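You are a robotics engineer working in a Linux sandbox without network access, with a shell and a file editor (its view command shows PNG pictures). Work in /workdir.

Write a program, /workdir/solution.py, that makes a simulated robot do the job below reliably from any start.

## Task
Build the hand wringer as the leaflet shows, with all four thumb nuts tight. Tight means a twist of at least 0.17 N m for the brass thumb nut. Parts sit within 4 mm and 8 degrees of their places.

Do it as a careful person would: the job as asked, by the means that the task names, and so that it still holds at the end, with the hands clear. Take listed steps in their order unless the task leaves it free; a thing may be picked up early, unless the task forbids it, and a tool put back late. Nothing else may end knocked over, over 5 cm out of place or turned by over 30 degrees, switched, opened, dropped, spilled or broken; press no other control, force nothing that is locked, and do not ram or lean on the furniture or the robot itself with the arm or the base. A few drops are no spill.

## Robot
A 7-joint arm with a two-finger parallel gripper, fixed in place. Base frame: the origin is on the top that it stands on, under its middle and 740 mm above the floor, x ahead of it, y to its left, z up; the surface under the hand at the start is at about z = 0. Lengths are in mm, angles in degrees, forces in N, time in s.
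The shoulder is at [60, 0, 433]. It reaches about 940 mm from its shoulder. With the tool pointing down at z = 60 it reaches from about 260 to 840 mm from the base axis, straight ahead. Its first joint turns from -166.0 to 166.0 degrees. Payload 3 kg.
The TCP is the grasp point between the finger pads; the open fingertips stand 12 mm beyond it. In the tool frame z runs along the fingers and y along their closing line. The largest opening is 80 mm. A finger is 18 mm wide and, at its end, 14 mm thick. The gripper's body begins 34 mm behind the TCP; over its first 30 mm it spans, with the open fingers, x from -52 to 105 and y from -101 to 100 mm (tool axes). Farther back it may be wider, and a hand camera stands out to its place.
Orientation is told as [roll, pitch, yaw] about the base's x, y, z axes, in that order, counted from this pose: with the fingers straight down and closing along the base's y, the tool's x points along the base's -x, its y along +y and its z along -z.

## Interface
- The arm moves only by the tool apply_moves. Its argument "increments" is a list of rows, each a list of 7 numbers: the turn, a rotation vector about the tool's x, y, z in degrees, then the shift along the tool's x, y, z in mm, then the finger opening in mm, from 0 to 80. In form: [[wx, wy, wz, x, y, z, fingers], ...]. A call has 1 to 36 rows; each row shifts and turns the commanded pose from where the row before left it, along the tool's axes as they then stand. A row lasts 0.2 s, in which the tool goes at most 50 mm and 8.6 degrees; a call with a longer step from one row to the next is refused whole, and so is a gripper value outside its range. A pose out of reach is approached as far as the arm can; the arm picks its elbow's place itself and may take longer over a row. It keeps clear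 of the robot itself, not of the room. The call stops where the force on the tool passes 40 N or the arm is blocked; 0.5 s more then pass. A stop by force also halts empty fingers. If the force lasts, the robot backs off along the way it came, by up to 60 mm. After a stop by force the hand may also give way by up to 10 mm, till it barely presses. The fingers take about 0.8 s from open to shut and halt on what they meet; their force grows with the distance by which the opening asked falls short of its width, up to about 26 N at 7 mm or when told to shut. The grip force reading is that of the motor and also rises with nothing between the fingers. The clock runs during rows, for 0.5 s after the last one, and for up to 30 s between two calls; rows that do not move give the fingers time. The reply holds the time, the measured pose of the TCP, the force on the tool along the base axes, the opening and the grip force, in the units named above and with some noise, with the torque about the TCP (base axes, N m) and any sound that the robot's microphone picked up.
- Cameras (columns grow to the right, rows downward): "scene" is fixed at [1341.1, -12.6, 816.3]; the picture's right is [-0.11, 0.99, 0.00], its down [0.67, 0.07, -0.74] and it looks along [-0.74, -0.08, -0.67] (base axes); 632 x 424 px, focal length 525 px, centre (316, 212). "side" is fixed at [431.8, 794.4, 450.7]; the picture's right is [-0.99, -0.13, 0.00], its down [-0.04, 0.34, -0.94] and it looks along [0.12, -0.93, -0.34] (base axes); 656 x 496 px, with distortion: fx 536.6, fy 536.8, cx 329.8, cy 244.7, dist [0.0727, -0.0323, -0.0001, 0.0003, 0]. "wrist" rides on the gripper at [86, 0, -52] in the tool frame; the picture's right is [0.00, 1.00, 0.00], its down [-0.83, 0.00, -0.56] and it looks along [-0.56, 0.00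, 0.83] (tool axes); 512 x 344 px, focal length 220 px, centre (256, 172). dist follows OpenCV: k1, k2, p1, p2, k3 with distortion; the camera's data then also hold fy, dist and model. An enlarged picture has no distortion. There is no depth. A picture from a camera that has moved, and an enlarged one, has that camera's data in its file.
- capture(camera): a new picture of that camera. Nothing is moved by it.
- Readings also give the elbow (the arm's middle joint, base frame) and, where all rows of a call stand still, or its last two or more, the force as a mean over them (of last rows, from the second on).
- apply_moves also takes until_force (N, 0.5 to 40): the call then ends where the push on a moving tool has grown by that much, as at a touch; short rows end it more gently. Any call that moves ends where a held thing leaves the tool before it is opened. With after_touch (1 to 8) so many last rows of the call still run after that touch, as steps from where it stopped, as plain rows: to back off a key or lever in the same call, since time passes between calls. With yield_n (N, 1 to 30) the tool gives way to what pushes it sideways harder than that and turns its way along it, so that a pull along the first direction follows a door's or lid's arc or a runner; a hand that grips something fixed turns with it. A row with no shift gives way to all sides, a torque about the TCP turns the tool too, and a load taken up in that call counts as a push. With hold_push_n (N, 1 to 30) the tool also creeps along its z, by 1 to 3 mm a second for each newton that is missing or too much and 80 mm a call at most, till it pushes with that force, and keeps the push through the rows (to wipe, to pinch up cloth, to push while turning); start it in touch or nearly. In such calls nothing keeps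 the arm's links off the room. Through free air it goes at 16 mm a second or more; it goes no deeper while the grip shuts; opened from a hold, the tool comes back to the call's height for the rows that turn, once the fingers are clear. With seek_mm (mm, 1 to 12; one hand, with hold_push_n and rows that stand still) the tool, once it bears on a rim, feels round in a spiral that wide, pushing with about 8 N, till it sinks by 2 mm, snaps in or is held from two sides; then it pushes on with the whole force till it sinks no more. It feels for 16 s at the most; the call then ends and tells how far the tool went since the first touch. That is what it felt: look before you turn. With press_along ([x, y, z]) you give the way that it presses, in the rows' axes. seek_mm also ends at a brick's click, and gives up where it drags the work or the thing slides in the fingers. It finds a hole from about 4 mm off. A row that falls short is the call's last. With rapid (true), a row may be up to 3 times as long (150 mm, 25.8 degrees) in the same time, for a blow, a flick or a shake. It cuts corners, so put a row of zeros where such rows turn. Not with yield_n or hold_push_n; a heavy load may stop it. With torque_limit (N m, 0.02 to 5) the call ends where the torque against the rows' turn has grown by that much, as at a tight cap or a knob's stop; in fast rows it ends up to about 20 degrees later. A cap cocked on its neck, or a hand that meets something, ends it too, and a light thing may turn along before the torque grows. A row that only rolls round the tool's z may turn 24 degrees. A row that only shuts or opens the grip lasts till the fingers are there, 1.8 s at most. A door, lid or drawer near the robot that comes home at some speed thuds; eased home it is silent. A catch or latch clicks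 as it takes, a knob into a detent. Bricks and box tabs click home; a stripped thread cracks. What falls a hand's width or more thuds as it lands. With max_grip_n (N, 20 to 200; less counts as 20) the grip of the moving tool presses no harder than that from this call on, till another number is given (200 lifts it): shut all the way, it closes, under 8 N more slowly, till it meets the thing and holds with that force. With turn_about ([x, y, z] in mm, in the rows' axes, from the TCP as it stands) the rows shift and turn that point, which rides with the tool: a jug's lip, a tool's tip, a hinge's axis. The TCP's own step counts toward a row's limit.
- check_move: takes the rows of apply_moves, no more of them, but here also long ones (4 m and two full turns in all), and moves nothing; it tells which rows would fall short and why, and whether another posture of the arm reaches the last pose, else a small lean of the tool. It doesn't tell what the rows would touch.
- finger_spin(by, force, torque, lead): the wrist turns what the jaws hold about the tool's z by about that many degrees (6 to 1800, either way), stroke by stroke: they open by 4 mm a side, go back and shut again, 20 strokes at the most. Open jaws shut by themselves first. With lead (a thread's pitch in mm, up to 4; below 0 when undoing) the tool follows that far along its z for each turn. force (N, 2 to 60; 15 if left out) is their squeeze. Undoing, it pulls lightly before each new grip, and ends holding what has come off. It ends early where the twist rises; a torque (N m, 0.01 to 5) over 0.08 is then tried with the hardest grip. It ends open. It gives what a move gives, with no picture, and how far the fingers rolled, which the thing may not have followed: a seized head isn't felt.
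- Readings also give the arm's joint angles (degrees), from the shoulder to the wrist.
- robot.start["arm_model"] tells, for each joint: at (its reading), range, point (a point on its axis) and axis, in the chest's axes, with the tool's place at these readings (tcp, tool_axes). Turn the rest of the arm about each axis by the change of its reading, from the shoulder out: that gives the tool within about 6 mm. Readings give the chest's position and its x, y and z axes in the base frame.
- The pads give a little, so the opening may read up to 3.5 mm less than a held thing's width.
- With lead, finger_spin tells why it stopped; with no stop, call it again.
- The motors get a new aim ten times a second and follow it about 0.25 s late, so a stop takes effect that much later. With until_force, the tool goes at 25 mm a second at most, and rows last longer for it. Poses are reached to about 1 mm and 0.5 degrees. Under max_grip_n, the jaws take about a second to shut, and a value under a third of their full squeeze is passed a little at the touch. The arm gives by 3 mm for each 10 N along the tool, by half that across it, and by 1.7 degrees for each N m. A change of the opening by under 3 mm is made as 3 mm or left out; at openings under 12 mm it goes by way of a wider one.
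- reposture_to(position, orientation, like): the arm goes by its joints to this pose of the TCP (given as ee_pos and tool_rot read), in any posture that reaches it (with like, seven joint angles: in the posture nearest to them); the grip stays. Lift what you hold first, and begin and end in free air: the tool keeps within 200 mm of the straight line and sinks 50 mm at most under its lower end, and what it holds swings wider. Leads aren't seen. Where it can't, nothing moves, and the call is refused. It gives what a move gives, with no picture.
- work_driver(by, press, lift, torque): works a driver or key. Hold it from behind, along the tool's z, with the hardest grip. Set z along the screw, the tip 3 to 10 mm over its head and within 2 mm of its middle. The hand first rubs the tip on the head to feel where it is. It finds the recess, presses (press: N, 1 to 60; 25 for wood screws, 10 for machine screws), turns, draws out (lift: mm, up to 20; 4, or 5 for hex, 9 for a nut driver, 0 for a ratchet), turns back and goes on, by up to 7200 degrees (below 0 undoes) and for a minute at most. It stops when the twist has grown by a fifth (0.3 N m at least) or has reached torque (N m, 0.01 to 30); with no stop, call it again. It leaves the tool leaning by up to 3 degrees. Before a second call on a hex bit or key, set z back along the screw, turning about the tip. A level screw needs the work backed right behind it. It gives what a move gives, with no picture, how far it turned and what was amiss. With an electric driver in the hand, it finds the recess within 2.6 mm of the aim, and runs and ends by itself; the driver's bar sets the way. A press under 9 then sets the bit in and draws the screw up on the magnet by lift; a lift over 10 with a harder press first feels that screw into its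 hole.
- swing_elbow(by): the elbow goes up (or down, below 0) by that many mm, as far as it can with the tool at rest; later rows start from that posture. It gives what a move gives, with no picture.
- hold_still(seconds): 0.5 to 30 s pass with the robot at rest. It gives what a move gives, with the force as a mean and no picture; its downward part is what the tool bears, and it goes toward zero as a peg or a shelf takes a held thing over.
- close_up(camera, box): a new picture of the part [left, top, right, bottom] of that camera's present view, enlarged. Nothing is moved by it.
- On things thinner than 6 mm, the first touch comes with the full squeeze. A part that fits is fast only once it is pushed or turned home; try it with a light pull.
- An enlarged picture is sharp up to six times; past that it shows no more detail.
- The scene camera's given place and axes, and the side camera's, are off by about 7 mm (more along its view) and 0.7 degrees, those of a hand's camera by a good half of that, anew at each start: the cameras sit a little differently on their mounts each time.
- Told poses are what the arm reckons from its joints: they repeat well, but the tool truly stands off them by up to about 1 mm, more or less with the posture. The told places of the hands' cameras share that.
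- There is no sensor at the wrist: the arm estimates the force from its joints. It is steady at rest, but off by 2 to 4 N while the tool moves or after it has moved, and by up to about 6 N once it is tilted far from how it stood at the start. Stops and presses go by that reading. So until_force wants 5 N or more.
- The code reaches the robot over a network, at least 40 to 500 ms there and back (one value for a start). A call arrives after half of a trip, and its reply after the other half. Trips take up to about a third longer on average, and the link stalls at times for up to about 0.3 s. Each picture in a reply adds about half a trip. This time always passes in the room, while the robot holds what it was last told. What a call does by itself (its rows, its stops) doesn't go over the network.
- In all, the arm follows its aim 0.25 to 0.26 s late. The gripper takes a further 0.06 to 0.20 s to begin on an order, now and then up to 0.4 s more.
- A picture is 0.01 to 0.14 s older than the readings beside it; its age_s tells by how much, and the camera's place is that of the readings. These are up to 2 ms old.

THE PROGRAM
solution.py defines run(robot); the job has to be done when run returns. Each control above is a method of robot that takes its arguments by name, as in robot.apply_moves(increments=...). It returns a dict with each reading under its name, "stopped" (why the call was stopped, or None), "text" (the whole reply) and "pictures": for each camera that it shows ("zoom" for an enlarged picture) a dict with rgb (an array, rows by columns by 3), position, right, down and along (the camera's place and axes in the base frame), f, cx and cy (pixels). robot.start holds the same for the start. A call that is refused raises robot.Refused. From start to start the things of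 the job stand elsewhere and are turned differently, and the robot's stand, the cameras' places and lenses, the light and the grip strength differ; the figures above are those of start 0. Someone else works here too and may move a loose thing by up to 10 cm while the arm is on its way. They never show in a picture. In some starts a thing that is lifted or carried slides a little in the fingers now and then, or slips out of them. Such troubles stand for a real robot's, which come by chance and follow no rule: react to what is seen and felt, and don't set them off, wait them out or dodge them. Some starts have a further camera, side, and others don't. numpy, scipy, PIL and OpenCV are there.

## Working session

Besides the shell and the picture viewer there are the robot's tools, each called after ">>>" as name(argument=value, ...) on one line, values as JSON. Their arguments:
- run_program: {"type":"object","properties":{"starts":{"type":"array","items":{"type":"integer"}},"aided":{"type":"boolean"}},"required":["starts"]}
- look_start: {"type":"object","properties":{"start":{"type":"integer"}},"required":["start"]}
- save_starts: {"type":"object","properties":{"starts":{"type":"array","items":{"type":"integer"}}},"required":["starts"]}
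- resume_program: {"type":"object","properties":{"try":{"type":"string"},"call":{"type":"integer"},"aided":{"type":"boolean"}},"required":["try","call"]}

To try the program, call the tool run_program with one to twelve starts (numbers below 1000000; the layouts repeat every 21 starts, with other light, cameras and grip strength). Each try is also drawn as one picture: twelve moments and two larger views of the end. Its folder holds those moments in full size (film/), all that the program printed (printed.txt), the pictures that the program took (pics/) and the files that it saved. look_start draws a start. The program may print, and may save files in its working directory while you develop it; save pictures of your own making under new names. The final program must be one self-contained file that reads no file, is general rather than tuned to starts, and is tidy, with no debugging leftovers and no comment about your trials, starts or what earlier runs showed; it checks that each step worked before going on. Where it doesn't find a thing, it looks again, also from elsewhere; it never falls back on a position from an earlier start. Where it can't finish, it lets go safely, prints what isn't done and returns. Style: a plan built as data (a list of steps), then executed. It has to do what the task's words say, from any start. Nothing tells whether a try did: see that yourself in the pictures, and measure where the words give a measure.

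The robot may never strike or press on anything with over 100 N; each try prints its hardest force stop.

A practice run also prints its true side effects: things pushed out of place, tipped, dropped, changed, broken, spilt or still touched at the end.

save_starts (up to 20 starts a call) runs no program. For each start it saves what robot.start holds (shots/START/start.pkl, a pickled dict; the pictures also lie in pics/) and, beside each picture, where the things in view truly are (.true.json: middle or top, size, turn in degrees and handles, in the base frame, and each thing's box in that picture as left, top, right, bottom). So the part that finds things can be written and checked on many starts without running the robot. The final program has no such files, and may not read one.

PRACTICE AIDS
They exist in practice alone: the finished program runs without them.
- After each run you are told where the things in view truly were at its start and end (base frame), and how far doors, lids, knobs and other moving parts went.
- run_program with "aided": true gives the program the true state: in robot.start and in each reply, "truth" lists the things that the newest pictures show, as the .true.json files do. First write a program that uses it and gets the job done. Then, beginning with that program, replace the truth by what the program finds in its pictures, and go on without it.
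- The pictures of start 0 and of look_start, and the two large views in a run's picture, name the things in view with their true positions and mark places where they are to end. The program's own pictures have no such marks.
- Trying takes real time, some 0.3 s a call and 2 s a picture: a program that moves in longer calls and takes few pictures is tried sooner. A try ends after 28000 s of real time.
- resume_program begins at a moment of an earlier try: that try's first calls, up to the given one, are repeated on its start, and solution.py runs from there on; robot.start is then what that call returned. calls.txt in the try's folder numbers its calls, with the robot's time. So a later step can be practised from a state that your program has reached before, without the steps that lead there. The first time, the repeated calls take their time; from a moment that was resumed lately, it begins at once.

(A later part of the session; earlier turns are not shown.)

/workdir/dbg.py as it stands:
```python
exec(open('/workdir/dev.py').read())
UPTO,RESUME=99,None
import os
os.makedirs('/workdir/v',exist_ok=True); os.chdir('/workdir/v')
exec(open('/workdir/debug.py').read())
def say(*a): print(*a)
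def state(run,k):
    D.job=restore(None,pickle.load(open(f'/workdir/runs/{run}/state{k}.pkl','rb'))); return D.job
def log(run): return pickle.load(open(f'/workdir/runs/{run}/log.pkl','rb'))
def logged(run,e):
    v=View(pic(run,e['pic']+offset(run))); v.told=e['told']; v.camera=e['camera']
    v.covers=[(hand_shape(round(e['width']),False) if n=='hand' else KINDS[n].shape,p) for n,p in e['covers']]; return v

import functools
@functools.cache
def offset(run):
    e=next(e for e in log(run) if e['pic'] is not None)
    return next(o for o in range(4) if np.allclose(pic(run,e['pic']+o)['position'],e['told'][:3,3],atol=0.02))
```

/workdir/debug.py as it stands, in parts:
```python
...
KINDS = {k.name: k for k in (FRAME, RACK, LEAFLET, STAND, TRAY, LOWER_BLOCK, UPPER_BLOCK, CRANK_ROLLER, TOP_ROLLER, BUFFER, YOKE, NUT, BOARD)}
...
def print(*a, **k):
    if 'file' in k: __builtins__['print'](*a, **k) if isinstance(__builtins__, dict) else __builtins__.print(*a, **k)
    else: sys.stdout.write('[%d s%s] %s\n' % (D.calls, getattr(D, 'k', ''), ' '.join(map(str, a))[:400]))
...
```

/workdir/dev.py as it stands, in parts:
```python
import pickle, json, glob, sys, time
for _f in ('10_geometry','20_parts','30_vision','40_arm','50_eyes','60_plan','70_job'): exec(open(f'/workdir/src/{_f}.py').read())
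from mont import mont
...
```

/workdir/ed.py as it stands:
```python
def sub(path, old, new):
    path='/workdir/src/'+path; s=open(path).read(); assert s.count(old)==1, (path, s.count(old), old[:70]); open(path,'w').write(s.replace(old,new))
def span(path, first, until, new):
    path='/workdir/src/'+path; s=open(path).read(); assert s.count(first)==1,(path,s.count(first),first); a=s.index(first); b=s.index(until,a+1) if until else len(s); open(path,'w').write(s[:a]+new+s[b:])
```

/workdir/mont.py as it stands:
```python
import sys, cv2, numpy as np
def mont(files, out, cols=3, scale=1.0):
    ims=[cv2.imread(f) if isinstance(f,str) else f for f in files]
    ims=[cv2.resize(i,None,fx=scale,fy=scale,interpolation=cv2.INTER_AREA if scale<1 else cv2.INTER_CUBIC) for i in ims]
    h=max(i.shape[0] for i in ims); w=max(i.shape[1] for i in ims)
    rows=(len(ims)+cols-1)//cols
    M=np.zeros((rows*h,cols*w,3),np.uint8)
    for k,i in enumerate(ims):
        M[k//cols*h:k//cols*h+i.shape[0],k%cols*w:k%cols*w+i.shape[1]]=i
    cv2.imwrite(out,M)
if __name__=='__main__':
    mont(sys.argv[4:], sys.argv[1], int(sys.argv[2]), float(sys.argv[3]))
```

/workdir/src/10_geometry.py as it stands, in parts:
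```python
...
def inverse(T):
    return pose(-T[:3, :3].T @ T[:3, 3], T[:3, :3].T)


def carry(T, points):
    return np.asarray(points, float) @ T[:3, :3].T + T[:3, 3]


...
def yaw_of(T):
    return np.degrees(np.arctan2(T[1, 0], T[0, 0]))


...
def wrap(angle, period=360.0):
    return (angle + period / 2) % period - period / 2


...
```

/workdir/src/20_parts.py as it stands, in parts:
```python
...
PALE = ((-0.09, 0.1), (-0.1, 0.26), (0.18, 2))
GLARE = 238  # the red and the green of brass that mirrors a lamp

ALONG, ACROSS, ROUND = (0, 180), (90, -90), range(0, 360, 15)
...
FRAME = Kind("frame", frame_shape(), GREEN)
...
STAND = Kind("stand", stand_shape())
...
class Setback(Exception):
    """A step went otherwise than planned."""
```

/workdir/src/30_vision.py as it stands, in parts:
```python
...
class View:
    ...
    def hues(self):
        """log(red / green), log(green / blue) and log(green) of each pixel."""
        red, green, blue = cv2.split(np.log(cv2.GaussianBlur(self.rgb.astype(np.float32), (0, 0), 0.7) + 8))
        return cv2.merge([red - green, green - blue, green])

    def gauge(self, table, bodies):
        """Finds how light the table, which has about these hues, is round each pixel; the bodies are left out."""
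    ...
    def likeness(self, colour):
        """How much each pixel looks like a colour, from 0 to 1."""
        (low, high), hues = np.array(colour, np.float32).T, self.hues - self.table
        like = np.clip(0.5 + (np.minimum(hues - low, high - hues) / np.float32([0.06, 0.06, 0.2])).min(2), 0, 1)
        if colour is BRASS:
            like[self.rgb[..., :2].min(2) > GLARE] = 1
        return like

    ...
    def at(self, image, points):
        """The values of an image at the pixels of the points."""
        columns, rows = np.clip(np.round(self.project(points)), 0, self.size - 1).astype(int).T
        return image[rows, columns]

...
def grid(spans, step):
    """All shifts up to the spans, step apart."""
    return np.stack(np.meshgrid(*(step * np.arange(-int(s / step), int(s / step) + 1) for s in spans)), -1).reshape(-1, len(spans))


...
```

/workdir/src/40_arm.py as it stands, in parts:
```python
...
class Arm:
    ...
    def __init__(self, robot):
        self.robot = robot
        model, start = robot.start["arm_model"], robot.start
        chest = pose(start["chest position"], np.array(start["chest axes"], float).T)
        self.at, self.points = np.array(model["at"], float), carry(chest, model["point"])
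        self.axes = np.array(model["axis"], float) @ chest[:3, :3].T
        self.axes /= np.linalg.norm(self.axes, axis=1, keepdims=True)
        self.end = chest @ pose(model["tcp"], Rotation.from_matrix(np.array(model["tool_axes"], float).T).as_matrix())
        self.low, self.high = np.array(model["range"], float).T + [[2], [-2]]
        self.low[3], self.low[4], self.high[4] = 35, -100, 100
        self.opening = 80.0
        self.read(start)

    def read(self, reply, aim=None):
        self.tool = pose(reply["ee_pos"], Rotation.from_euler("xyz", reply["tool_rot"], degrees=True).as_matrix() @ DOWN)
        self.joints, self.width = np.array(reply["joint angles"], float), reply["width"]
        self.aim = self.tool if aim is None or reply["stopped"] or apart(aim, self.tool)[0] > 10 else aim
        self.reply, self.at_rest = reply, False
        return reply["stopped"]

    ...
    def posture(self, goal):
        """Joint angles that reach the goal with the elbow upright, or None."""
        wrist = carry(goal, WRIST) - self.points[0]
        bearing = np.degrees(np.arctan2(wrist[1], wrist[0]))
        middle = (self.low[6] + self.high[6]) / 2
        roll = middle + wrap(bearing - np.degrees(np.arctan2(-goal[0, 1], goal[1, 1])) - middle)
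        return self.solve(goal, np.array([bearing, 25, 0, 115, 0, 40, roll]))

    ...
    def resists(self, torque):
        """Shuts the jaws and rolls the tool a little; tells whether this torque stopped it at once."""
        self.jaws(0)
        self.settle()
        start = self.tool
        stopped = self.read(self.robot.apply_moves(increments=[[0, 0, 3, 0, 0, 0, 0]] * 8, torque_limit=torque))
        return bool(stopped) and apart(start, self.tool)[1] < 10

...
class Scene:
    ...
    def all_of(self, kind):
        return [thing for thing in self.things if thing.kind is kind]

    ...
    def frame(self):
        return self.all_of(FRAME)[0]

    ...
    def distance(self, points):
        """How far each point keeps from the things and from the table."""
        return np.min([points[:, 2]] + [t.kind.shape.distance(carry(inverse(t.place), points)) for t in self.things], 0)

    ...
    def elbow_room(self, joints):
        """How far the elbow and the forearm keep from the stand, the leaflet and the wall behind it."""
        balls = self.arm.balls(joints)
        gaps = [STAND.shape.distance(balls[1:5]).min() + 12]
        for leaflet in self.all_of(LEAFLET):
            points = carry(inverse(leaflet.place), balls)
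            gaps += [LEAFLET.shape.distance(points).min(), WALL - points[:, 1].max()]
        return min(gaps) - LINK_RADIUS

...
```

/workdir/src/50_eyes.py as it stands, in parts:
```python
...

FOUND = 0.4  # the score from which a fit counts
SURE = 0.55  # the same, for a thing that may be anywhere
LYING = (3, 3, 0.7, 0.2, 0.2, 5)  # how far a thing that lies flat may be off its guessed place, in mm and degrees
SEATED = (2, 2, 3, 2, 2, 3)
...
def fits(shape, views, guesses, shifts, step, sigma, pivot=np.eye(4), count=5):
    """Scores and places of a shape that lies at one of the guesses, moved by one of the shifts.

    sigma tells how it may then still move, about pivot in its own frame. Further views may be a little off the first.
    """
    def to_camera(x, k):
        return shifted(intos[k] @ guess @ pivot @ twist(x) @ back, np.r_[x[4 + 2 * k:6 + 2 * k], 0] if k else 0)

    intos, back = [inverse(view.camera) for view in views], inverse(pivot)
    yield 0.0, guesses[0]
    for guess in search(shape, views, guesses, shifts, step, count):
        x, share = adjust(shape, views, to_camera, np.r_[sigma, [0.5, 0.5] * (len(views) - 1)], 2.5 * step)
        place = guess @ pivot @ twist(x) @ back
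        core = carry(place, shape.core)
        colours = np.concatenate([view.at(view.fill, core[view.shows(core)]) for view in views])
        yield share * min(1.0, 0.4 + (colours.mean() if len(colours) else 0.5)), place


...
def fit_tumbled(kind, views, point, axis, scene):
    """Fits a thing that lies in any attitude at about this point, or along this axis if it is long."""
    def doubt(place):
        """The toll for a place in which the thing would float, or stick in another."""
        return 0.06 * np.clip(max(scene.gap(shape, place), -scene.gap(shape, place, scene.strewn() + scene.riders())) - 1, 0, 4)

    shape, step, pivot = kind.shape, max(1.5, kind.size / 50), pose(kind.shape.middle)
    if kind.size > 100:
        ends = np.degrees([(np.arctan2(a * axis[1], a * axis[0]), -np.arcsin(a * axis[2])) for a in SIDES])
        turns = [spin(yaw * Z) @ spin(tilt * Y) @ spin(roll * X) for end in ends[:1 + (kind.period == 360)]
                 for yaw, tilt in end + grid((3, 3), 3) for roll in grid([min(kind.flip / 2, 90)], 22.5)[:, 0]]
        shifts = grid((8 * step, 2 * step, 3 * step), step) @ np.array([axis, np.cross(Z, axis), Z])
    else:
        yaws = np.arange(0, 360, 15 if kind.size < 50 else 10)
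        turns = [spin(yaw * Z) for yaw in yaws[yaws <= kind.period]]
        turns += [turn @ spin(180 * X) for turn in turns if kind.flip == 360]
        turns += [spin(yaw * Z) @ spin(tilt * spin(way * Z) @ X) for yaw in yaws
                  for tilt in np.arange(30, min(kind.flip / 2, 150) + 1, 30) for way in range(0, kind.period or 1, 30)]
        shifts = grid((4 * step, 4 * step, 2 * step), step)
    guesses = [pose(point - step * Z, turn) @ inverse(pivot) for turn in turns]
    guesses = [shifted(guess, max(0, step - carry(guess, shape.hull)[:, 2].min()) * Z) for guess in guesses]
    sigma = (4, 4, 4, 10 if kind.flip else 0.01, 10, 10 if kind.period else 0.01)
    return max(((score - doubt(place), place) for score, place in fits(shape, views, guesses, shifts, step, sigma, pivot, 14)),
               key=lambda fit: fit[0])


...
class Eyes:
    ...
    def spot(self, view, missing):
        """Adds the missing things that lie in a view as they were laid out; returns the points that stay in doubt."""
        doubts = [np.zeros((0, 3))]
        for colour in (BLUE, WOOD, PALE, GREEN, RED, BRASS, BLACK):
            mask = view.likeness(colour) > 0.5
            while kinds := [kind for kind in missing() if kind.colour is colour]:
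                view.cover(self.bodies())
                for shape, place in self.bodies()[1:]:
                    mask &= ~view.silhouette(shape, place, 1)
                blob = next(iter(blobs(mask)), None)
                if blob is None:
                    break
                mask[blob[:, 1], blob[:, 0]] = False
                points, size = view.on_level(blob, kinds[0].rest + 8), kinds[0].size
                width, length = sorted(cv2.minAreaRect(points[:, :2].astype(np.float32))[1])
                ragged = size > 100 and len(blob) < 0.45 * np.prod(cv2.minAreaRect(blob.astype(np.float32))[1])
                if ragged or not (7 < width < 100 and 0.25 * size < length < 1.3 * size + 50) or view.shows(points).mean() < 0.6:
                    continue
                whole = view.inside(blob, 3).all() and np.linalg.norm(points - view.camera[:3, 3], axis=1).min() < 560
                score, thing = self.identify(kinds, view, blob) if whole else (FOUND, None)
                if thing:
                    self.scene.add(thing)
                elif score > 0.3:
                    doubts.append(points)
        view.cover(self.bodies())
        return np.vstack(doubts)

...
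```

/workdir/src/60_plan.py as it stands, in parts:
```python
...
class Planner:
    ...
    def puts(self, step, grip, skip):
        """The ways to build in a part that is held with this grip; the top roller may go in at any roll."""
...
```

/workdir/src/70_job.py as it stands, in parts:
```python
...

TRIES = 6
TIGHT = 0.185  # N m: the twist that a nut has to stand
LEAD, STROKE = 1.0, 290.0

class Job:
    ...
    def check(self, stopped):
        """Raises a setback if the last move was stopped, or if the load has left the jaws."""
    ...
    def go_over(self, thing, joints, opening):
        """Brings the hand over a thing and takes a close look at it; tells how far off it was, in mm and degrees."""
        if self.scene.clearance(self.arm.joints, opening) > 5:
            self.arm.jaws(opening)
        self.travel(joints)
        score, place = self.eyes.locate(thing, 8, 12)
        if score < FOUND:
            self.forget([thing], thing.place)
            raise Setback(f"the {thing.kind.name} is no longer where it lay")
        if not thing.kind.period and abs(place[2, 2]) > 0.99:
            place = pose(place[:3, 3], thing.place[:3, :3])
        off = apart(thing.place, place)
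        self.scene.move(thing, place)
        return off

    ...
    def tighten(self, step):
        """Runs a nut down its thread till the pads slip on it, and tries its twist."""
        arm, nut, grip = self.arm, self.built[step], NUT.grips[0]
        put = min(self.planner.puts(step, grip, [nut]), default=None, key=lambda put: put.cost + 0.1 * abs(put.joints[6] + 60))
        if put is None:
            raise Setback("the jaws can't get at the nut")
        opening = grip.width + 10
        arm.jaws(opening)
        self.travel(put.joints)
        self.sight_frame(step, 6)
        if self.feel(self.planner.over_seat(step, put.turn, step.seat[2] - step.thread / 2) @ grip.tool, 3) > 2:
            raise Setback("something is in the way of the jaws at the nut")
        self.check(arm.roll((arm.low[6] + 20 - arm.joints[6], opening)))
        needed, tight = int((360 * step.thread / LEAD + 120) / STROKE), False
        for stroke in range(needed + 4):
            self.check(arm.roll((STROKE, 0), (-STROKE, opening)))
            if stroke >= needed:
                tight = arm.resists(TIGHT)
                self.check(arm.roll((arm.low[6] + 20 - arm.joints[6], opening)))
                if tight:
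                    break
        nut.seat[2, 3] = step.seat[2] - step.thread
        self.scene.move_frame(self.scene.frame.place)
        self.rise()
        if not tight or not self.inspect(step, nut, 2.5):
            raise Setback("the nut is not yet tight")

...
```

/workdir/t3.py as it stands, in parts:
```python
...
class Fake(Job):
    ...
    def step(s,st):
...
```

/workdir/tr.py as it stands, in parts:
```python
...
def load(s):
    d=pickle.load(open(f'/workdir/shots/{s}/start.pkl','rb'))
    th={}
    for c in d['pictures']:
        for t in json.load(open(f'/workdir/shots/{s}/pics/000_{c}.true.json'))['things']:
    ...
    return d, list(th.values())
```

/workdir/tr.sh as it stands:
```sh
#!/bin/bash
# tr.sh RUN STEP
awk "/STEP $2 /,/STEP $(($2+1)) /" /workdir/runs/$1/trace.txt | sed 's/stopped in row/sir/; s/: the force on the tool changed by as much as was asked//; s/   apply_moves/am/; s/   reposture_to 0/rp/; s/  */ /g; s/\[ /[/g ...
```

```bash
cd /workdir; ./tr.sh 043_start6 12 | cut -c1-130 | tail -42 | head -30; grep -n -B12 -A6 "\[537\] SETBACK" runs/043_start6/trace.txt | cut -c1-150;  grep -n -B8 -A6 "\[204\] SETBACK" runs/043_start5/trace.txt | cut -c1-150
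```

```text
[638] am 1 t1252 [406.7 -62.6 156. ] [0.1 0.5 151.3] F [0.6 0.9 1. ] w 28.6 g 0.0 
[639] am 6 15 t1255 [407.6 -63.7 181.3] [0.1 0.6 151.3] F [1. 0.3 -1.9] w 28.6 g 0.1 
[640] am 2 t1256 [408.5 -64.6 200.7] [0.1 0.5 151.3] F [-0.1 -0.4 -2.7] w 28.6 g 0.1 
[641] rp t1260 [397.9 -32.6 207.6] [0. 19.8 110. ] F [1.4 -0.4 -1. ] w 28.6 g 0.0 
[643] fit 163 frame pic 147 score 0.78 at [518.12 -84.34 0.3 ] yaw -178.7 d [0.12 0.54 0.3 ] [0.01 -0.01 -0.02] 0.3s
[644] fit 164 thumb nut pic 148 score 0.75 at [405.77 -62.1 141.94] yaw -43.7 d [0.31 -0.1 -3.58] [0.66 0.23 0. ] 0.1s
[644] inspect thumb nut [0.75 0.22 0.7 ]
[645] am 1 t1264 [397.9 -32.6 207.5] [0.1 19.8 110.1] F [1.4 -0.3 -0.9] w 33.5 g 0.2 
[646] rp t1267 [405.6 -61.7 180.4] [0.2 -0.1 46.2] F [2. 1.2 -0.8] w 33.5 g 0.1 
[648] fit 165 frame pic 149 score 0.78 at [518.23 -84.17 0.21] yaw -178.7 d [-0.11 -0.16 0.21] [0.01 0.09 0.06] 0.4s
[649] am 10 10.0 t1272 [405.1 -61.6 154.4] [0.1 -0.1 46.3] F [2.1 0.6 0.2] w 33.5 g 0.1 
[650] am 9 t1274 [406.1 -61.5 154.2] [0. 0.2 175.3] F [0.1 -0.3 -0.6] w 33.5 g 0.2 
[651] am 32 t1282 [406.1 -62.3 153.8] [0.1 0.2 175.1] F [0.3 -0.1 0. ] w 33.9 g 0.0 
[652] am 32 t1290 [405.9 -62. 153.9] [0. 0.2 175.2] F [0.5 -0.3 0.4] w 33.0 g 0.1 
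[653] am 32 t1298 [405.9 -61.9 153.7] [0. -0.1 175.1] F [1.2 0.5 0.4] w 33.5 g 0.0 
[654] am 32 t1306 [405.9 -62. 153.9] [0. 0.2 175.3] F [1.4 -1.7 -0.4] w 33.7 g 0.0 
[655] am 32 t1313 [405.9 -61.8 153.9] [0.2 0.2 175.4] F [0. -0.1 -0.6] w 34.0 g 0.0 
[656] am 32 t1321 [406. -61.8 153.9] [-0.1 -0.1 175.2] F [1.4 -0.5 -1.1] w 33.5 g 0.0 
[657] am 32 t1329 [406. -61.3 154. ] [0. 0.2 175.1] F [0.7 0.3 0.6] w 33.5 g 0.1 
[658] am 32 t1337 [405.9 -61.8 153.8] [0. 0.3 175.3] F [1.6 -0.6 -0.7] w 33.9 g 0.0 
[659] am 1 t1338 [405.9 -61.4 153.9] [0. 0.3 175.3] F [1.3 2.4 0.2] w 23.0 g 39.3 
[661] am 8 t1341 [406.1 -61.4 153.9] [0. 0.3 174.2] F [1.5 -0.3 -0.5] w 23.0 g 39.0 sir 2: the torque grew by the amount asked 
[662] am 5 t1343 [406. -61.4 153.9] [0.1 0.3 -161.7] F [1.2 -0.3 0.2] w 34.0 g 0.1 
[663] am 6 15 t1345 [405.7 -61.8 178.4] [0.1 0.4 -161.3] F [1.1 0.4 -2.1] w 34.0 g 0.1 
[664] am 2 t1347 [405.5 -62.2 200. ] [0.2 0.3 -160.8] F [1.9 0.9 -2.6] w 34.0 g 0.0 
[664] SETBACK the camera can't be brought there
[665] am 6 15 t1352 [406.1 -62.6 225.7] [0.2 0.4 -160.2] F [2.2 0. -1.3] w 34.0 g 0.0 
[666] am 1 t1353 [406. -62.7 225.6] [0.2 0.4 -160.2] F [2.2 -0.2 -1.6] w 34.0 g 0.1 
[666] SETBACK there is no free way for the arm
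[667] am 6 15 t1356 [406.3 -63.4 251.4] [0.2 0.4 -159.7] F [0.2 0.2 -1.4] w 34.0 g 0.0 
489-[523]    reposture_to 0  t995 [387.5   7.1 215. ] [  -0.1  -15.2 -156.5] F [-0.7 -0.4 -2.2] w 0.0 g 30.0   
490-[524]    apply_moves 7  t997 [387.5   6.8 138.4] [  -0.1  -15.2 -156.6] F [-0.3 -0.2 -0.5] w 0.0 g 30.5   
491-[527]    reposture_to 0  t1005 [323.1  16.9 154.4] [ 0.3 35.1 84. ] F [ 0.8  1.  -0.9] w 0.0 g 30.2   
492-[529] examine 134 yoke 3 score 0.95 [315.1 -28.9   5. ] up [-0.02 -0.    1.  ] 14s
493-[529]    truth cheek yoke [314.0, -29.0, 5.0] tilt 0
494-[530]    apply_moves 1  t1023 [323.1  16.9 154.3] [ 0.3 35.1 84. ] F [ 0.9  1.2 -0.9] w 79.9 g 0.1   
495-[531]    reposture_to 0  t1026 [317.5 -31.9  80.1] [  0.    0.3 -46.5] F [ 0.3  0.5 -1.4] w 79.9 g 0.0   
496-[533] fit 135 yoke pic 125 score 0.92 at [315.03 -29.08  -0.53] yaw 133.8 d [-0.13  0.16 -0.23] [ 0.02  0.06 -0.11] 0.1s
497-[534]    apply_moves 3  t1029 [318.1 -32.1  53.7] [ -0.1   0.3 -46.3] F [0.  0.7 0.5] w 79.9 g 0.1   
498-[535]    apply_moves 8 10.0 t1032 [317.9 -31.7  14.3] [ -0.1   0.3 -46.3] F [-0.3 -0.9 -0.1] w 79.9 g 0.0   
499-[536]    apply_moves 1  t1034 [318.  -31.7  14.4] [  0.    0.2 -46.3] F [ 0.3 -1.1  0.3] w 71.7 g 39.3   
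500-[537]    apply_moves 6 25 t1036 [318.4 -31.9  44.4] [  0.    0.2 -46.3] F [ 1.2  1.2 -3.3] w 71.7 g 38.9   
501:[537] SETBACK there is no free way for the arm
502-[538]    apply_moves 6 15 t1039 [318.9 -32.4  69.2] [  0.    0.2 -46.3] F [ 0.5 -0.6 -3.2] w 71.7 g 39.2   
503-[539]    apply_moves 12  t1042 [399.  -42.3 215.7] [  0.    0.2 -46.3] F [ 0.5 -0.2 -2.6] w 71.7 g 38.6   
504-[540]    reposture_to 0  t1044 [411.  -86.8 179.8] [0.1 0.  0.8] F [-0.7  1.  -0.7] w 71.7 g 38.7   
505-[542] fit 136 yoke pic 126 score 0.80 at [406.77 -87.14 165.09] yaw -178.8 d [0.52 0.59 0.38] [ 0.12 -0.3  -0.06] 0.1s
506-[542] fit 137 yoke pic 126 score 0.82 at [406.62 -87.14 165.19] yaw -178.8 d [0.66 0.58 0.48] [ 0.15 -0.43 -0.09] 0.3s
507-[543] fit 138 frame pic 127 score 0.79 at [518.54 -84.18  -0.04] yaw -178.8 d [-0.14 -0.46 -0.04] [-0.1   0.14  0.15] 0.6s
185-[198]    apply_moves 5  t314 [ 471.5 -154.6  199.7] [-0.1  0.1 31.9] F [-1.   0.  -1.2] w 28.1 g 0.1   
186-[199]    apply_moves 7  t317 [ 471.8 -154.8  290.9] [-0.1  0.  31.8] F [-0.7  0.7 -0.5] w 28.1 g 0.1   
187-[200]    reposture_to 0  t319 [ 433.2 -105.4  129.3] [  0.1 -14.8 -50.6] F [-0.6  0.4 -0.4] w 28.1 g 0.0   
188-[202] fit 71 frame pic 63 score 0.85 at [ 531.63 -250.82    0.13] yaw 121.8 d [-0.79 -0.07  0.13] [ 0.    0.03 -0.02] 1.2s
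189-[203] fit 72 lower block pic 64 score 0.87 at [ 472.5  -155.42   20.66] yaw 122.8 d [ 0.24 -0.01 -3.42] [-0.9   0.44  1.03] 0.5s
190-[203] inspect lower block [0.87 0.28 1.43]
191-[203] STEP 3 crank roller at (0, 0) real 492
192-[204]    apply_moves 1  t337 [ 433.4 -105.4  129.4] [  0.  -14.8 -50.4] F [-0.6  0.5 -0.3] w 49.9 g 0.1   
193:[204] SETBACK there is no free way for the arm
194-[205]    apply_moves 6 15 t339 [ 433.6 -105.8  155.3] [  0.1 -14.8 -50.4] F [-1.7  1.  -1.2] w 49.9 g 0.2   
195-[206]    apply_moves 1  t356 [ 433.6 -105.5  155.1] [  0.  -14.8 -50.4] F [-1.6  0.9 -1.2] w 49.9 g 0.0   
196-[207]    reposture_to 0  t359 [ 701.1 -209.6  369.8] [ -0.1  -0.2 -45.7] F [-0.5  1.8 -1.3] w 49.9 g 0.0   
197-[208]    apply_moves 20  t364 [ 701.6 -209.   135.8] [  0.   -0.2 -45.7] F [-1.7  0.8  0.4] w 49.9 g 0.1   
198-[210] fit 73 feed board pic 65 score 0.93 at [ 701.59 -209.5     0.14] yaw -46.0 d [ 0.21 -0.17  0.14] [-0.    0.03 -0.05] 0.2s
199-[211]    apply_moves 5  t367 [ 701.8 -209.    88.4] [  0.   -0.2 -45.7] F [-1.   0.2  0.2] w 49.9 g 0.0   
```

```bash
cd /workdir; sed -n 112,150p runs/043_start12/trace.txt | cut -c1-150 | sed 's/  */ /g'; grep -n "force on the tool pass\|passed\|blocked" runs/043_start5/trace.txt | cut -c1-220; grep -n "F \[" runs/043_start5/trace.txt | grep -i "stopped" | grep -v "as much as was asked\|torque grew" | cut -c1-220
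```

```text
[118] fit 55 lower block pic 45 score 0.87 at [ 502.95 -329.27 23.51] yaw -55.0 d [ 0.46 -0.18 -0.61] [-0.53 -0.77 0.41] 0.3s
[118] inspect lower block [0.87 1.47 1.02]
[118] STEP 2 lower block at (112, 0) real 269
[119] apply_moves 1 t173 [ 517.2 -373.7 140.7] [ 0.2 34.9 -66.5] F [ 2.4 -2.6 0.8] w 35.2 g 0.0 
[120] apply_moves 5 t175 [ 517.1 -372.6 215.2] [ 0.2 34.8 -66.5] F [ 1. -2.2 0.2] w 35.2 g 0.0 
[121] reposture_to 0 t178 [470.3 82.1 215. ] [-0.3 0. 39.6] F [ 1.2 -2.1 -0.5] w 35.2 g 0.1 
[122] apply_moves 12 t181 [470.6 82.3 79.5] [-0.1 0. 39.5] F [ 0.3 -2.4 0.3] w 35.2 g 0.3 
[124] fit 56 lower block pic 46 score 0.38 at [470.33 82.63 0.3 ] yaw -50.6 d [-0.58 0.28 0.3 ] [ 0.26 -0.01 -0.16] 0.3s
[124] SETBACK the lower block is no longer where it lay
[125] apply_moves 5 15 t184 [470.1 81.8 104.1] [-0.1 0.1 39.5] F [ 0.3 -1.8 -0.9] w 35.2 g 0.0 
[126] reposture_to 0 t186 [466.7 63.9 275.7] [-0.1 19.7 41.1] F [-0.2 -0.9 1.6] w 35.2 g 0.1 
[129] reposture_to 0 t189 [432.8 44.5 154.7] [ 0.3 0.1 40.7] F [-0.1 -1.6 0.9] w 35.2 g 0.0 
[132] reposture_to 0 t194 [428.8 105.7 154.7] [ -0.2 -0.2 -49.2] F [-1.2 -1.9 -1.5] w 35.2 g 0.1 
[135] reposture_to 0 t201 [492.8 48. 154.8] [ 0.1 -0.1 130.7] F [ 0.9 -2. 0.8] w 35.2 g 0.0 
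[137] examine 57 lower block 3 score 0.88 [470. 82.5 7.6] up [ 0. -0. 1.] 28s
[137] truth lower block [469.0, 82.0, 7.0] tilt 0
[138] apply_moves 1 t217 [492.8 48. 154.8] [ 0.1 0. 130.7] F [ 0.8 -2. 0.6] w 35.2 g 0.0 
[139] reposture_to 0 t220 [470.1 82.5 79.8] [ 0.1 0. 39.4] F [ 0.2 -2.6 0.1] w 35.2 g 0.0 
[141] fit 58 lower block pic 51 score 0.40 at [470.2 82.76 0.51] yaw 129.4 d [ 0.07 -0.28 0.51] [-0.27 0.01 -0.12] 0.5s
[141] SETBACK the lower block is no longer where it lay
[142] apply_moves 6 15 t224 [469.6 82. 104.8] [ 0.1 0. 39.5] F [ 0.8 -2.1 0. ] w 35.2 g 0.0 
[143] reposture_to 0 t226 [466.4 64. 275.7] [ 0.1 19.9 40.9] F [-0.9 -1.8 3.1] w 35.2 g 0.1 
[146] reposture_to 0 t229 [432.8 47.9 155. ] [-0.1 0.2 41.1] F [ 0.8 -2.5 2.9] w 35.2 g 0.0 
[149] reposture_to 0 t234 [428.8 107.7 154.6] [ 0. -0.1 -48.9] F [-0.6 -4.2 1.2] w 35.2 g 0.0 
[152] reposture_to 0 t240 [492.8 51.2 154.5] [ 0.2 0.1 131. ] F [ 0.1 -2.6 -1. ] w 35.2 g 0.1 
[154] examine 59 lower block 3 score 0.90 [470.1 82.5 8. ] up [ 0. -0. 1.] 45s
[154] truth lower block [469.0, 82.0, 7.0] tilt 0
[155] apply_moves 1 t257 [492.8 51.2 154.5] [ 0.2 0.1 130.9] F [ 0.3 -2.8 -1.1] w 35.2 g 0.1 
[156] reposture_to 0 t260 [470.2 82.3 80.2] [ 0.1 0.1 39.5] F [ 0.1 -2. 0. ] w 35.2 g 0.2 
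[158] fit 60 lower block pic 56 score 0.40 at [470.24 82.77 0.29] yaw 129.4 d [ 0.1 -0.29 0.29] [-0.25 -0.01 -0.18] 0.5s
[158] SETBACK the lower block is no longer where it lay
[159] apply_moves 6 15 t263 [470. 82.1 104.2] [ 0.1 0.1 39.5] F [ 0.6 -1.2 0.9] w 35.2 g 0.0 
[160] reposture_to 0 t266 [466.2 63.8 275.4] [-0.1 19.9 41. ] F [-0.4 -1.6 1.3] w 35.2 g 0.0 
[163] reposture_to 0 t269 [433. 45.6 154.9] [ 0. 0. 41.] F [ 0.6 -2.1 1.3] w 35.2 g 0.1 
[166] reposture_to 0 t274 [429.9 105.9 155. ] [ -0.1 0. -49.1] F [ 0.1 -2.5 0.2] w 35.2 g 0.0 
[169] reposture_to 0 t280 [493.3 49.2 154.8] [ 0. 0.1 130.7] F [ 0.4 -2.4 0.6] w 35.2 g 0.0 
[171] examine 61 lower block 3 score 0.88 [470. 82.6 7.7] up [-0. 0. 1.] 33s
[171] truth lower block [469.0, 82.0, 7.0] tilt 0
[172] apply_moves 1 t296 [493.3 49.2 154.8] [ 0. 0.1 130.6] F [ 0.3 -2.2 0.7] w 35.2 g 0.1 
420:[442]    apply_moves 1  t758 [480.3 -52.6  15.3] [-0.1  0.1 46.6] F [-0.8  1.  -0.4] w 15.7 g 41.1 stopped in row 1: the force on the tool passed its limit at 44 N (the readings are from after the stop)  
92:[98]    apply_moves 5  t153 [ 529.8 -249.1   34. ] [  0.3  21.6 -57. ] F [-0.7  0.2 -0.6] w 54.8 g 40.0 stopped in row 5: it sank and bears again, or is held from two sides  
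141:[147]    apply_moves 12  t224 [584.3  26.4 128.1] [ 0.   0.1 36.1] F [-0.3  0.5 -2. ] w 0.0 g 31.9 stopped in row 6: the held thing left the tool  
420:[442]    apply_moves 1  t758 [480.3 -52.6  15.3] [-0.1  0.1 46.6] F [-0.8  1.  -0.4] w 15.7 g 41.1 stopped in row 1: the force on the tool passed its limit at 44 N (the readings are from after the stop)  
```

```bash
cd /workdir; sed -n 412,432p runs/043_start5/trace.txt | cut -c1-160 | sed 's/  */ /g'; python3 mont.py v/m.png 2 1 runs/043_start12/fits/056.jpg runs/043_start12/fits/060.jpg
```

```text
[433] apply_moves 1 t745 [479.1 -53.2 18.4] [-0.2 52. 91.6] F [-1.6 1.5 0.8] w 24.4 g 0.0 
[434] apply_moves 4 15 t747 [478.8 -37.9 31. ] [-0.2 52. 91.5] F [-2.8 0.3 -1.1] w 24.4 g 0.1 
[435] apply_moves 3 t748 [477.2 -2.9 59.6] [-0.2 52. 91.6] F [-2.4 1.9 -0.9] w 24.4 g 0.1 
[436] apply_moves 1 t749 [477.4 -3.1 59.3] [-0.2 52. 91.6] F [-2.4 1.9 -1.1] w 31.3 g 0.0 
[437] reposture_to 0 t752 [478.9 -53.4 80.4] [-0.1 0. 47. ] F [-2. 1.8 -0.4] w 31.3 g 0.0 
[439] fit 125 rubber buffer pic 110 score 0.87 at [480.09 -52.7 -0.26] yaw -13.1 d [ 0.86 0.71 -0.26] [ 0.09 -0.05 -0. ] 0.1s
[440] apply_moves 3 t754 [479.9 -52.7 54.5] [-0.1 0.1 47.1] F [-1. 0.4 -0.4] w 31.3 g 0.0 
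[441] apply_moves 8 10.0 t757 [480.2 -52.5 14.9] [-0.1 0.1 47.1] F [-1. 0.5 0.5] w 31.3 g 0.1 
[442] apply_moves 1 t758 [480.3 -52.6 15.3] [-0.1 0.1 46.6] F [-0.8 1. -0.4] w 15.7 g 41.1 stopped in row 1: the force on the tool passed its limit at 4
[443] apply_moves 6 25 t760 [480. -52.7 45. ] [-0.1 0.1 46.6] F [-1.3 0.3 -1.5] w 15.7 g 41.2 
[444] apply_moves 12 t763 [479.1 -53.1 214. ] [-0.1 0.1 46.6] F [-1.2 0.9 -0.6] w 15.7 g 40.7 
[445] reposture_to 0 t764 [ 472.1 -154.2 180.9] [-0.1 -0.1 31.7] F [-0.2 1. -0.4] w 15.7 g 41.1 
[447] fit 126 rubber buffer pic 111 score 0.57 at [ 473.44 -154.02 164.48] yaw -28.3 d [ 0.96 1.19 -0.77] [ 0.49 -0.59 -0. ] 0.0s
[447] fit 127 rubber buffer pic 111 score 0.64 at [ 474.67 -153.26 163.54] yaw -28.3 d [ 1.68 2.43 -1.72] [ 0.84 -1.08 -0. ] 0.1s
[448] fit 128 frame pic 112 score 0.85 at [ 531.61 -250.04 0.08] yaw 121.9 d [ 0.08 -0.71 0.08] [-0.05 0.03 0.03] 0.5s
[449] apply_moves 1 t768 [ 472.1 -154.9 176.9] [ 0.5 1.2 31.7] F [-0.5 1.3 -0.4] w 15.7 g 40.9 
[450] apply_moves 6 10.0 t770 [ 472.2 -154.9 147.9] [ 0.5 1.2 31.7] F [-0.4 1.2 0.1] w 15.7 g 40.6 
[452] fit 129 rubber buffer pic 113 score 0.46 at [ 472.08 -155.34 131.84] yaw -28.3 d [ 0.23 0.23 -0.41] [-0.23 0.23 0. ] 0.1s
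[452] fit 130 rubber buffer pic 113 score 0.52 at [ 473.73 -154.39 130.66] yaw -28.3 d [ 1.24 1.84 -1.59] [-0.01 -0.52 -0. ] 0.1s
[453] fit 131 frame pic 114 score 0.85 at [ 531.07 -250.33 0.16] yaw 121.8 d [0.05 0.61 0.16] [ 0.02 0.04 -0.08] 0.3s
[454] apply_moves 1 t773 [ 471.7 -154.4 143.8] [ 0.8 1.8 31.7] F [-0.3 1.4 -0.4] w 15.4 g 40.7 
```

View /workdir/v/m.png

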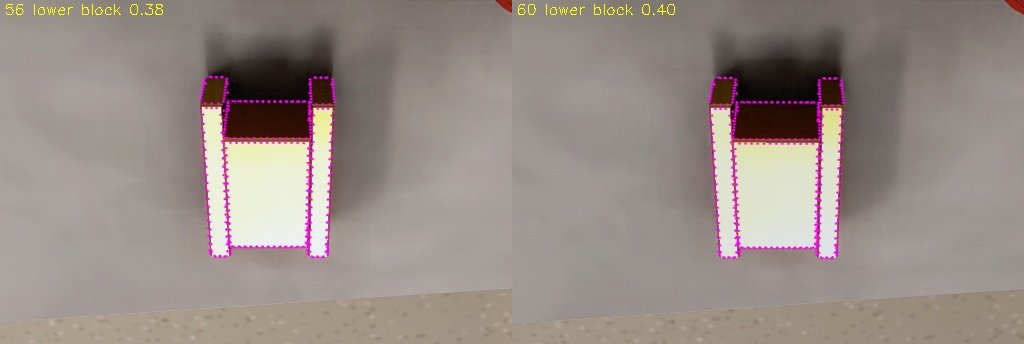

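```bash
cd /workdir; cat e8.py; cat > e9.py <<'E'
exec(open('/workdir/dbg.py').read())
import glob
run='043_start12'
for e in log(run):
    if e['n'] in (56,60):
        v=logged(run,e); k=KINDS[e['name']]; v.gauge(e['table'],[(k.shape,e['place'])])
        core=carry(e['place'],k.shape.core); print(np.percentile(v.at(v.rgb,core),[10,30,50,70,90],axis=0)); print(np.percentile(v.at(v.hues-v.table,core),[10,30,50,70,90],axis=0), np.exp(e['table']))
# low scores of right fits over the batch
for d in sorted(glob.glob('/workdir/runs/043*')):
    r=d.split('/')[-1]; L=log(r); out=[]
    for e in L:
        if e['pic'] is not None and e['score']<0.5 and e['name']!='frame' and np.abs(inverse(e['guess'])@e['place']-np.eye(4))[:3,3].max()<3 and len(e['args'][1][0])>1 and e['n']>45: out.append('%d:%s:%.2f'%(e['n'],e['name'][:7],e['score']))
    print(r,*out)
E
python3 e9.py
```

```text
exec(open('/workdir/dbg.py').read())
run=sys.argv[1]; L=log(run)
for e in L:
    if len(sys.argv)>2 and e['n'] not in eval(sys.argv[2]): continue
    v=logged(run,e); k=KINDS[e['name']]
    v.gauge(e['table'],[(k.shape,e['guess'])]+v.covers[1:]); v.fill=v.likeness(k.colour)
    g,a,kw=e['args']; s,p=_best_fit(k.shape,v,g,*a,**kw)
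    print(e['n'],e['name'],'%.2f -> %.2f'%(e['score'],s),np.round(apart(p,e['place']),2))
[0 s] [[ 36.   9.   2.]
 [231. 236. 181.]
 [231. 236. 204.]
 [231. 237. 209.]
 [232. 237. 218.]]
[0 s] [[-0.09  0.03 -2.13]
 [-0.09  0.07  0.58]
 [-0.09  0.09  0.58]
 [-0.09  0.21  0.58]
 [ 0.72  0.44  0.58]] [  1.07   1.05 104.93]
[0 s] [[ 49.6  20.    2.9]
 [213.  218.  166.7]
 [214.  218.5 189. ]
 [214.  219.  193. ]
 [215.  219.  201.1]]
[0 s] [[-0.09  0.03 -1.44]
 [-0.09  0.07  0.58]
 [-0.09  0.09  0.58]
 [-0.09  0.22  0.58]
 [ 0.51  0.41  0.58]] [  1.07   1.05 104.93]
[0 s] 043_start1 116:rubber :0.47 131:yoke:0.46 134:yoke:0.45
[0 s] 043_start12 47:lower b:0.40 56:lower b:0.38 58:lower b:0.40 60:lower b:0.40 62:lower b:0.40
[0 s] 043_start13
[0 s] 043_start15 129:rubber :0.48 138:rubber :0.50
[0 s] 043_start17 121:rubber :0.47
[0 s] 043_start20 67:crank r:0.48 70:crank r:0.47
[0 s] 043_start3
[0 s] 043_start34 127:rubber :0.48 136:rubber :0.46
[0 s] 043_start5
[0 s] 043_start6
[0 s] 043_start8 132:rubber :0.48
[0 s] 043_start9
```

```bash
cd /workdir; python3 mont.py v/m.png 3 0.8 runs/043_start34/fits/136.jpg runs/043_start1/fits/116.jpg runs/043_start1/fits/131.jpg runs/043_start1/fits/134.jpg runs/043_start20/fits/070.jpg runs/043_start5/fits/130.jpg
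```

```text
(no output)
```

View /workdir/v/m.png

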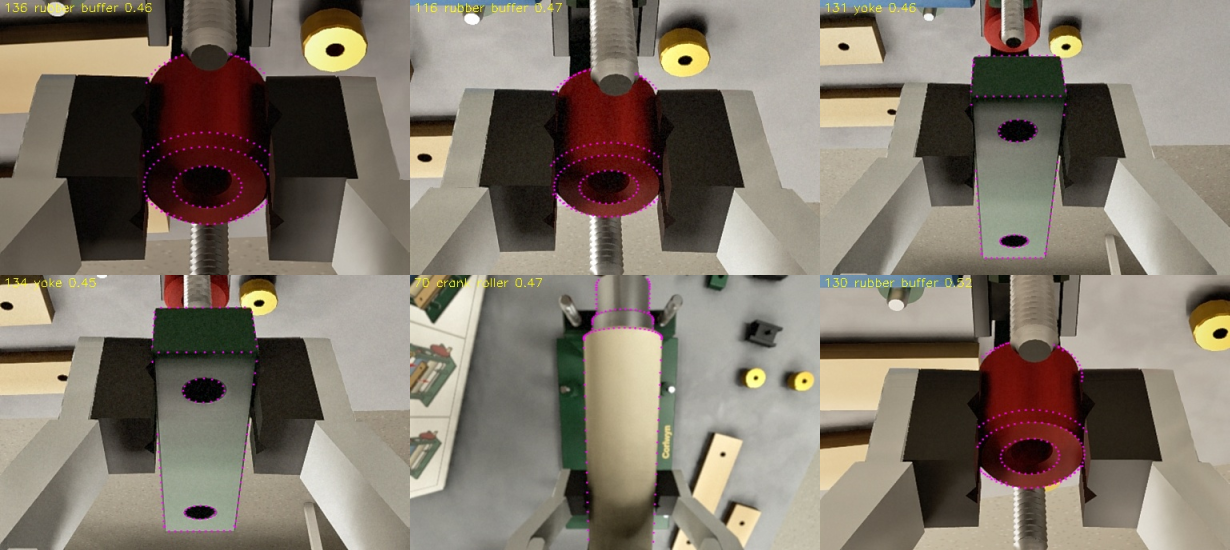

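```bash
cd /workdir; cp -r src src_bak7; cat ed.py; cat > /tmp/ed1.py <<'E'
import sys; sys.path.insert(0,'/workdir')
from ed import *
# glare
sub('20_parts','GLARE = 238  # the red and the green of brass that mirrors a lamp\n','')
sub('30_vision','''        """How much each pixel looks like a colour, from 0 to 1."""''','''        """How much each pixel looks like a colour, from 0 to 1; brass may also mirror a lamp."""''')
sub('30_vision','like[self.rgb[..., :2].min(2) > GLARE] = 1','like[(self.hues[..., 2] > self.hues[..., 2].max() - 0.05) & (hues[..., 2] > 0.35)] = 1')
sub('50_eyes','min(1.0, 0.4 + (colours','min(1.0, 0.5 + (colours')
sub('50_eyes','FOUND = 0.4  # the score from which a fit counts\n','FOUND = 0.4  # the score from which a fit counts\nLIKELY = 0.3  # the same, for a thing that is known to be there\n')
sub('50_eyes','elif score > 0.3:','elif score > LIKELY:')
sub('70_job','''        if score < FOUND:
            raise Setback(f"the {load.thing.kind.name} doesn't sit''','''        if score < LIKELY:
            raise Setback(f"the {load.thing.kind.name} doesn't sit''')
sub('50_eyes','grid([min(kind.flip / 2, 90)], 22.5)','grid([kind.flip / 2], 22.5)')
# arm against the frame
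sub('40_arm','''keep from the stand, the leaflet and the wall behind it."""
        balls = self.arm.balls(joints)
        gaps = [STAND.shape.distance(balls[1:5]).min() + 12]
''','''keep from the stand, the frame, the leaflet and the wall behind it."""
        balls = self.arm.balls(joints)
        gaps = [STAND.shape.distance(balls[1:5]).min() + 12]
        gaps += [FRAME.shape.distance(carry(inverse(frame.place), balls[1:5])).min() for frame in self.all_of(FRAME)]
''')
# strokes
sub('40_arm','''        self.opening = 80.0
        self.read(start)''','''        self.mid_roll, self.opening = (self.low[6] + self.high[6]) / 2, 80.0
        self.read(start)''')
sub('40_arm','''        middle = (self.low[6] + self.high[6]) / 2
        roll = middle + wrap(bearing - np.degrees(np.arctan2(-goal[0, 1], goal[1, 1])) - middle)''','''        roll = self.mid_roll + wrap(bearing - np.degrees(np.arctan2(-goal[0, 1], goal[1, 1])) - self.mid_roll)''')
sub('70_job','LEAD, STROKE = 1.0, 290.0','LEAD, STROKE = 1.0, 255.0')
sub('70_job','TRIES = 6','TRIES = 10')
sub('70_job','''        put = min(self.planner.puts(step, grip, [nut]), default=None, key=lambda put: put.cost + 0.1 * abs(put.joints[6] + 60))''',
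'''        put = min(self.planner.puts(step, grip, [nut]), default=None, key=lambda put: put.cost + 0.1 * abs(put.joints[6] - arm.mid_roll))''')
span('70_job','        self.check(arm.roll((arm.low[6] + 20 - arm.joints[6], opening)))\n        needed','        nut.seat[2, 3]','''        self.check(arm.roll((arm.mid_roll - STROKE / 2 - put.joints[6], opening)))
        start, needed, tight = arm.aim, int((360 * step.thread / LEAD + 120) / STROKE), False
        for stroke in range(needed + 4):
            self.check(arm.roll((yaw_of(inverse(arm.aim) @ start), opening), (STROKE, 0), (-STROKE, opening)))
            if tight := stroke >= needed and arm.resists(TIGHT):
                break
        self.check(arm.roll((yaw_of(inverse(arm.aim) @ start) + STROKE / 2, opening)))
''')
E
python3 /tmp/ed1.py; grep -n "def roll" -A9 src/40_arm.py
```

```text
def sub(path, old, new):
    path='/workdir/src/'+path; s=open(path).read(); assert s.count(old)==1, (path, s.count(old), old[:70]); open(path,'w').write(s.replace(old,new))
def span(path, first, until, new):
    path='/workdir/src/'+path; s=open(path).read(); assert s.count(first)==1,(path,s.count(first),first); a=s.index(first); b=s.index(until,a+1) if until else len(s); open(path,'w').write(s[:a]+new+s[b:])
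128:    def roll(self, *strokes):
129-        """Rolls the tool about its z, for each stroke by so many degrees with the jaws at its opening."""
130-        rows = []
131-        for degrees, self.opening in strokes:
132-            count, still = int(abs(degrees) / 23.5) + 1, [0, 0, 0, 0, 0, 0, self.opening]
133-            rows += [still] + [[0, 0, degrees / count, 0, 0, 0, self.opening]] * count + [still] * 2
134-        return self.read(self.robot.apply_moves(increments=rows), self.aim @ flat(0, 0, 0, sum(s[0] for s in strokes)))
135-
136-    def resists(self, torque):
137-        """Shuts the jaws and rolls the tool a little; tells whether this torque stopped it at once."""Traceback (most recent call last):
  File "/tmp/ed1.py", line 4, in <module>
    sub('20_parts','GLARE = 238  # the red and the green of brass that mirrors a lamp\n','')
    ~~~^^^^^^^^^^^^^^^^^^^^^^^^^^^^^^^^^^^^^^^^^^^^^^^^^^^^^^^^^^^^^^^^^^^^^^^^^^^^^^^^^^^^^
  File "/workdir/ed.py", line 2, in sub
    path='/workdir/src/'+path; s=open(path).read(); assert s.count(old)==1, (path, s.count(old), old[:70]); open(path,'w').write(s.replace(old,new))
                                 ~~~~^^^^^^
FileNotFoundError: [Errno 2] No such file or directory: '/workdir/src/20_parts'
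```

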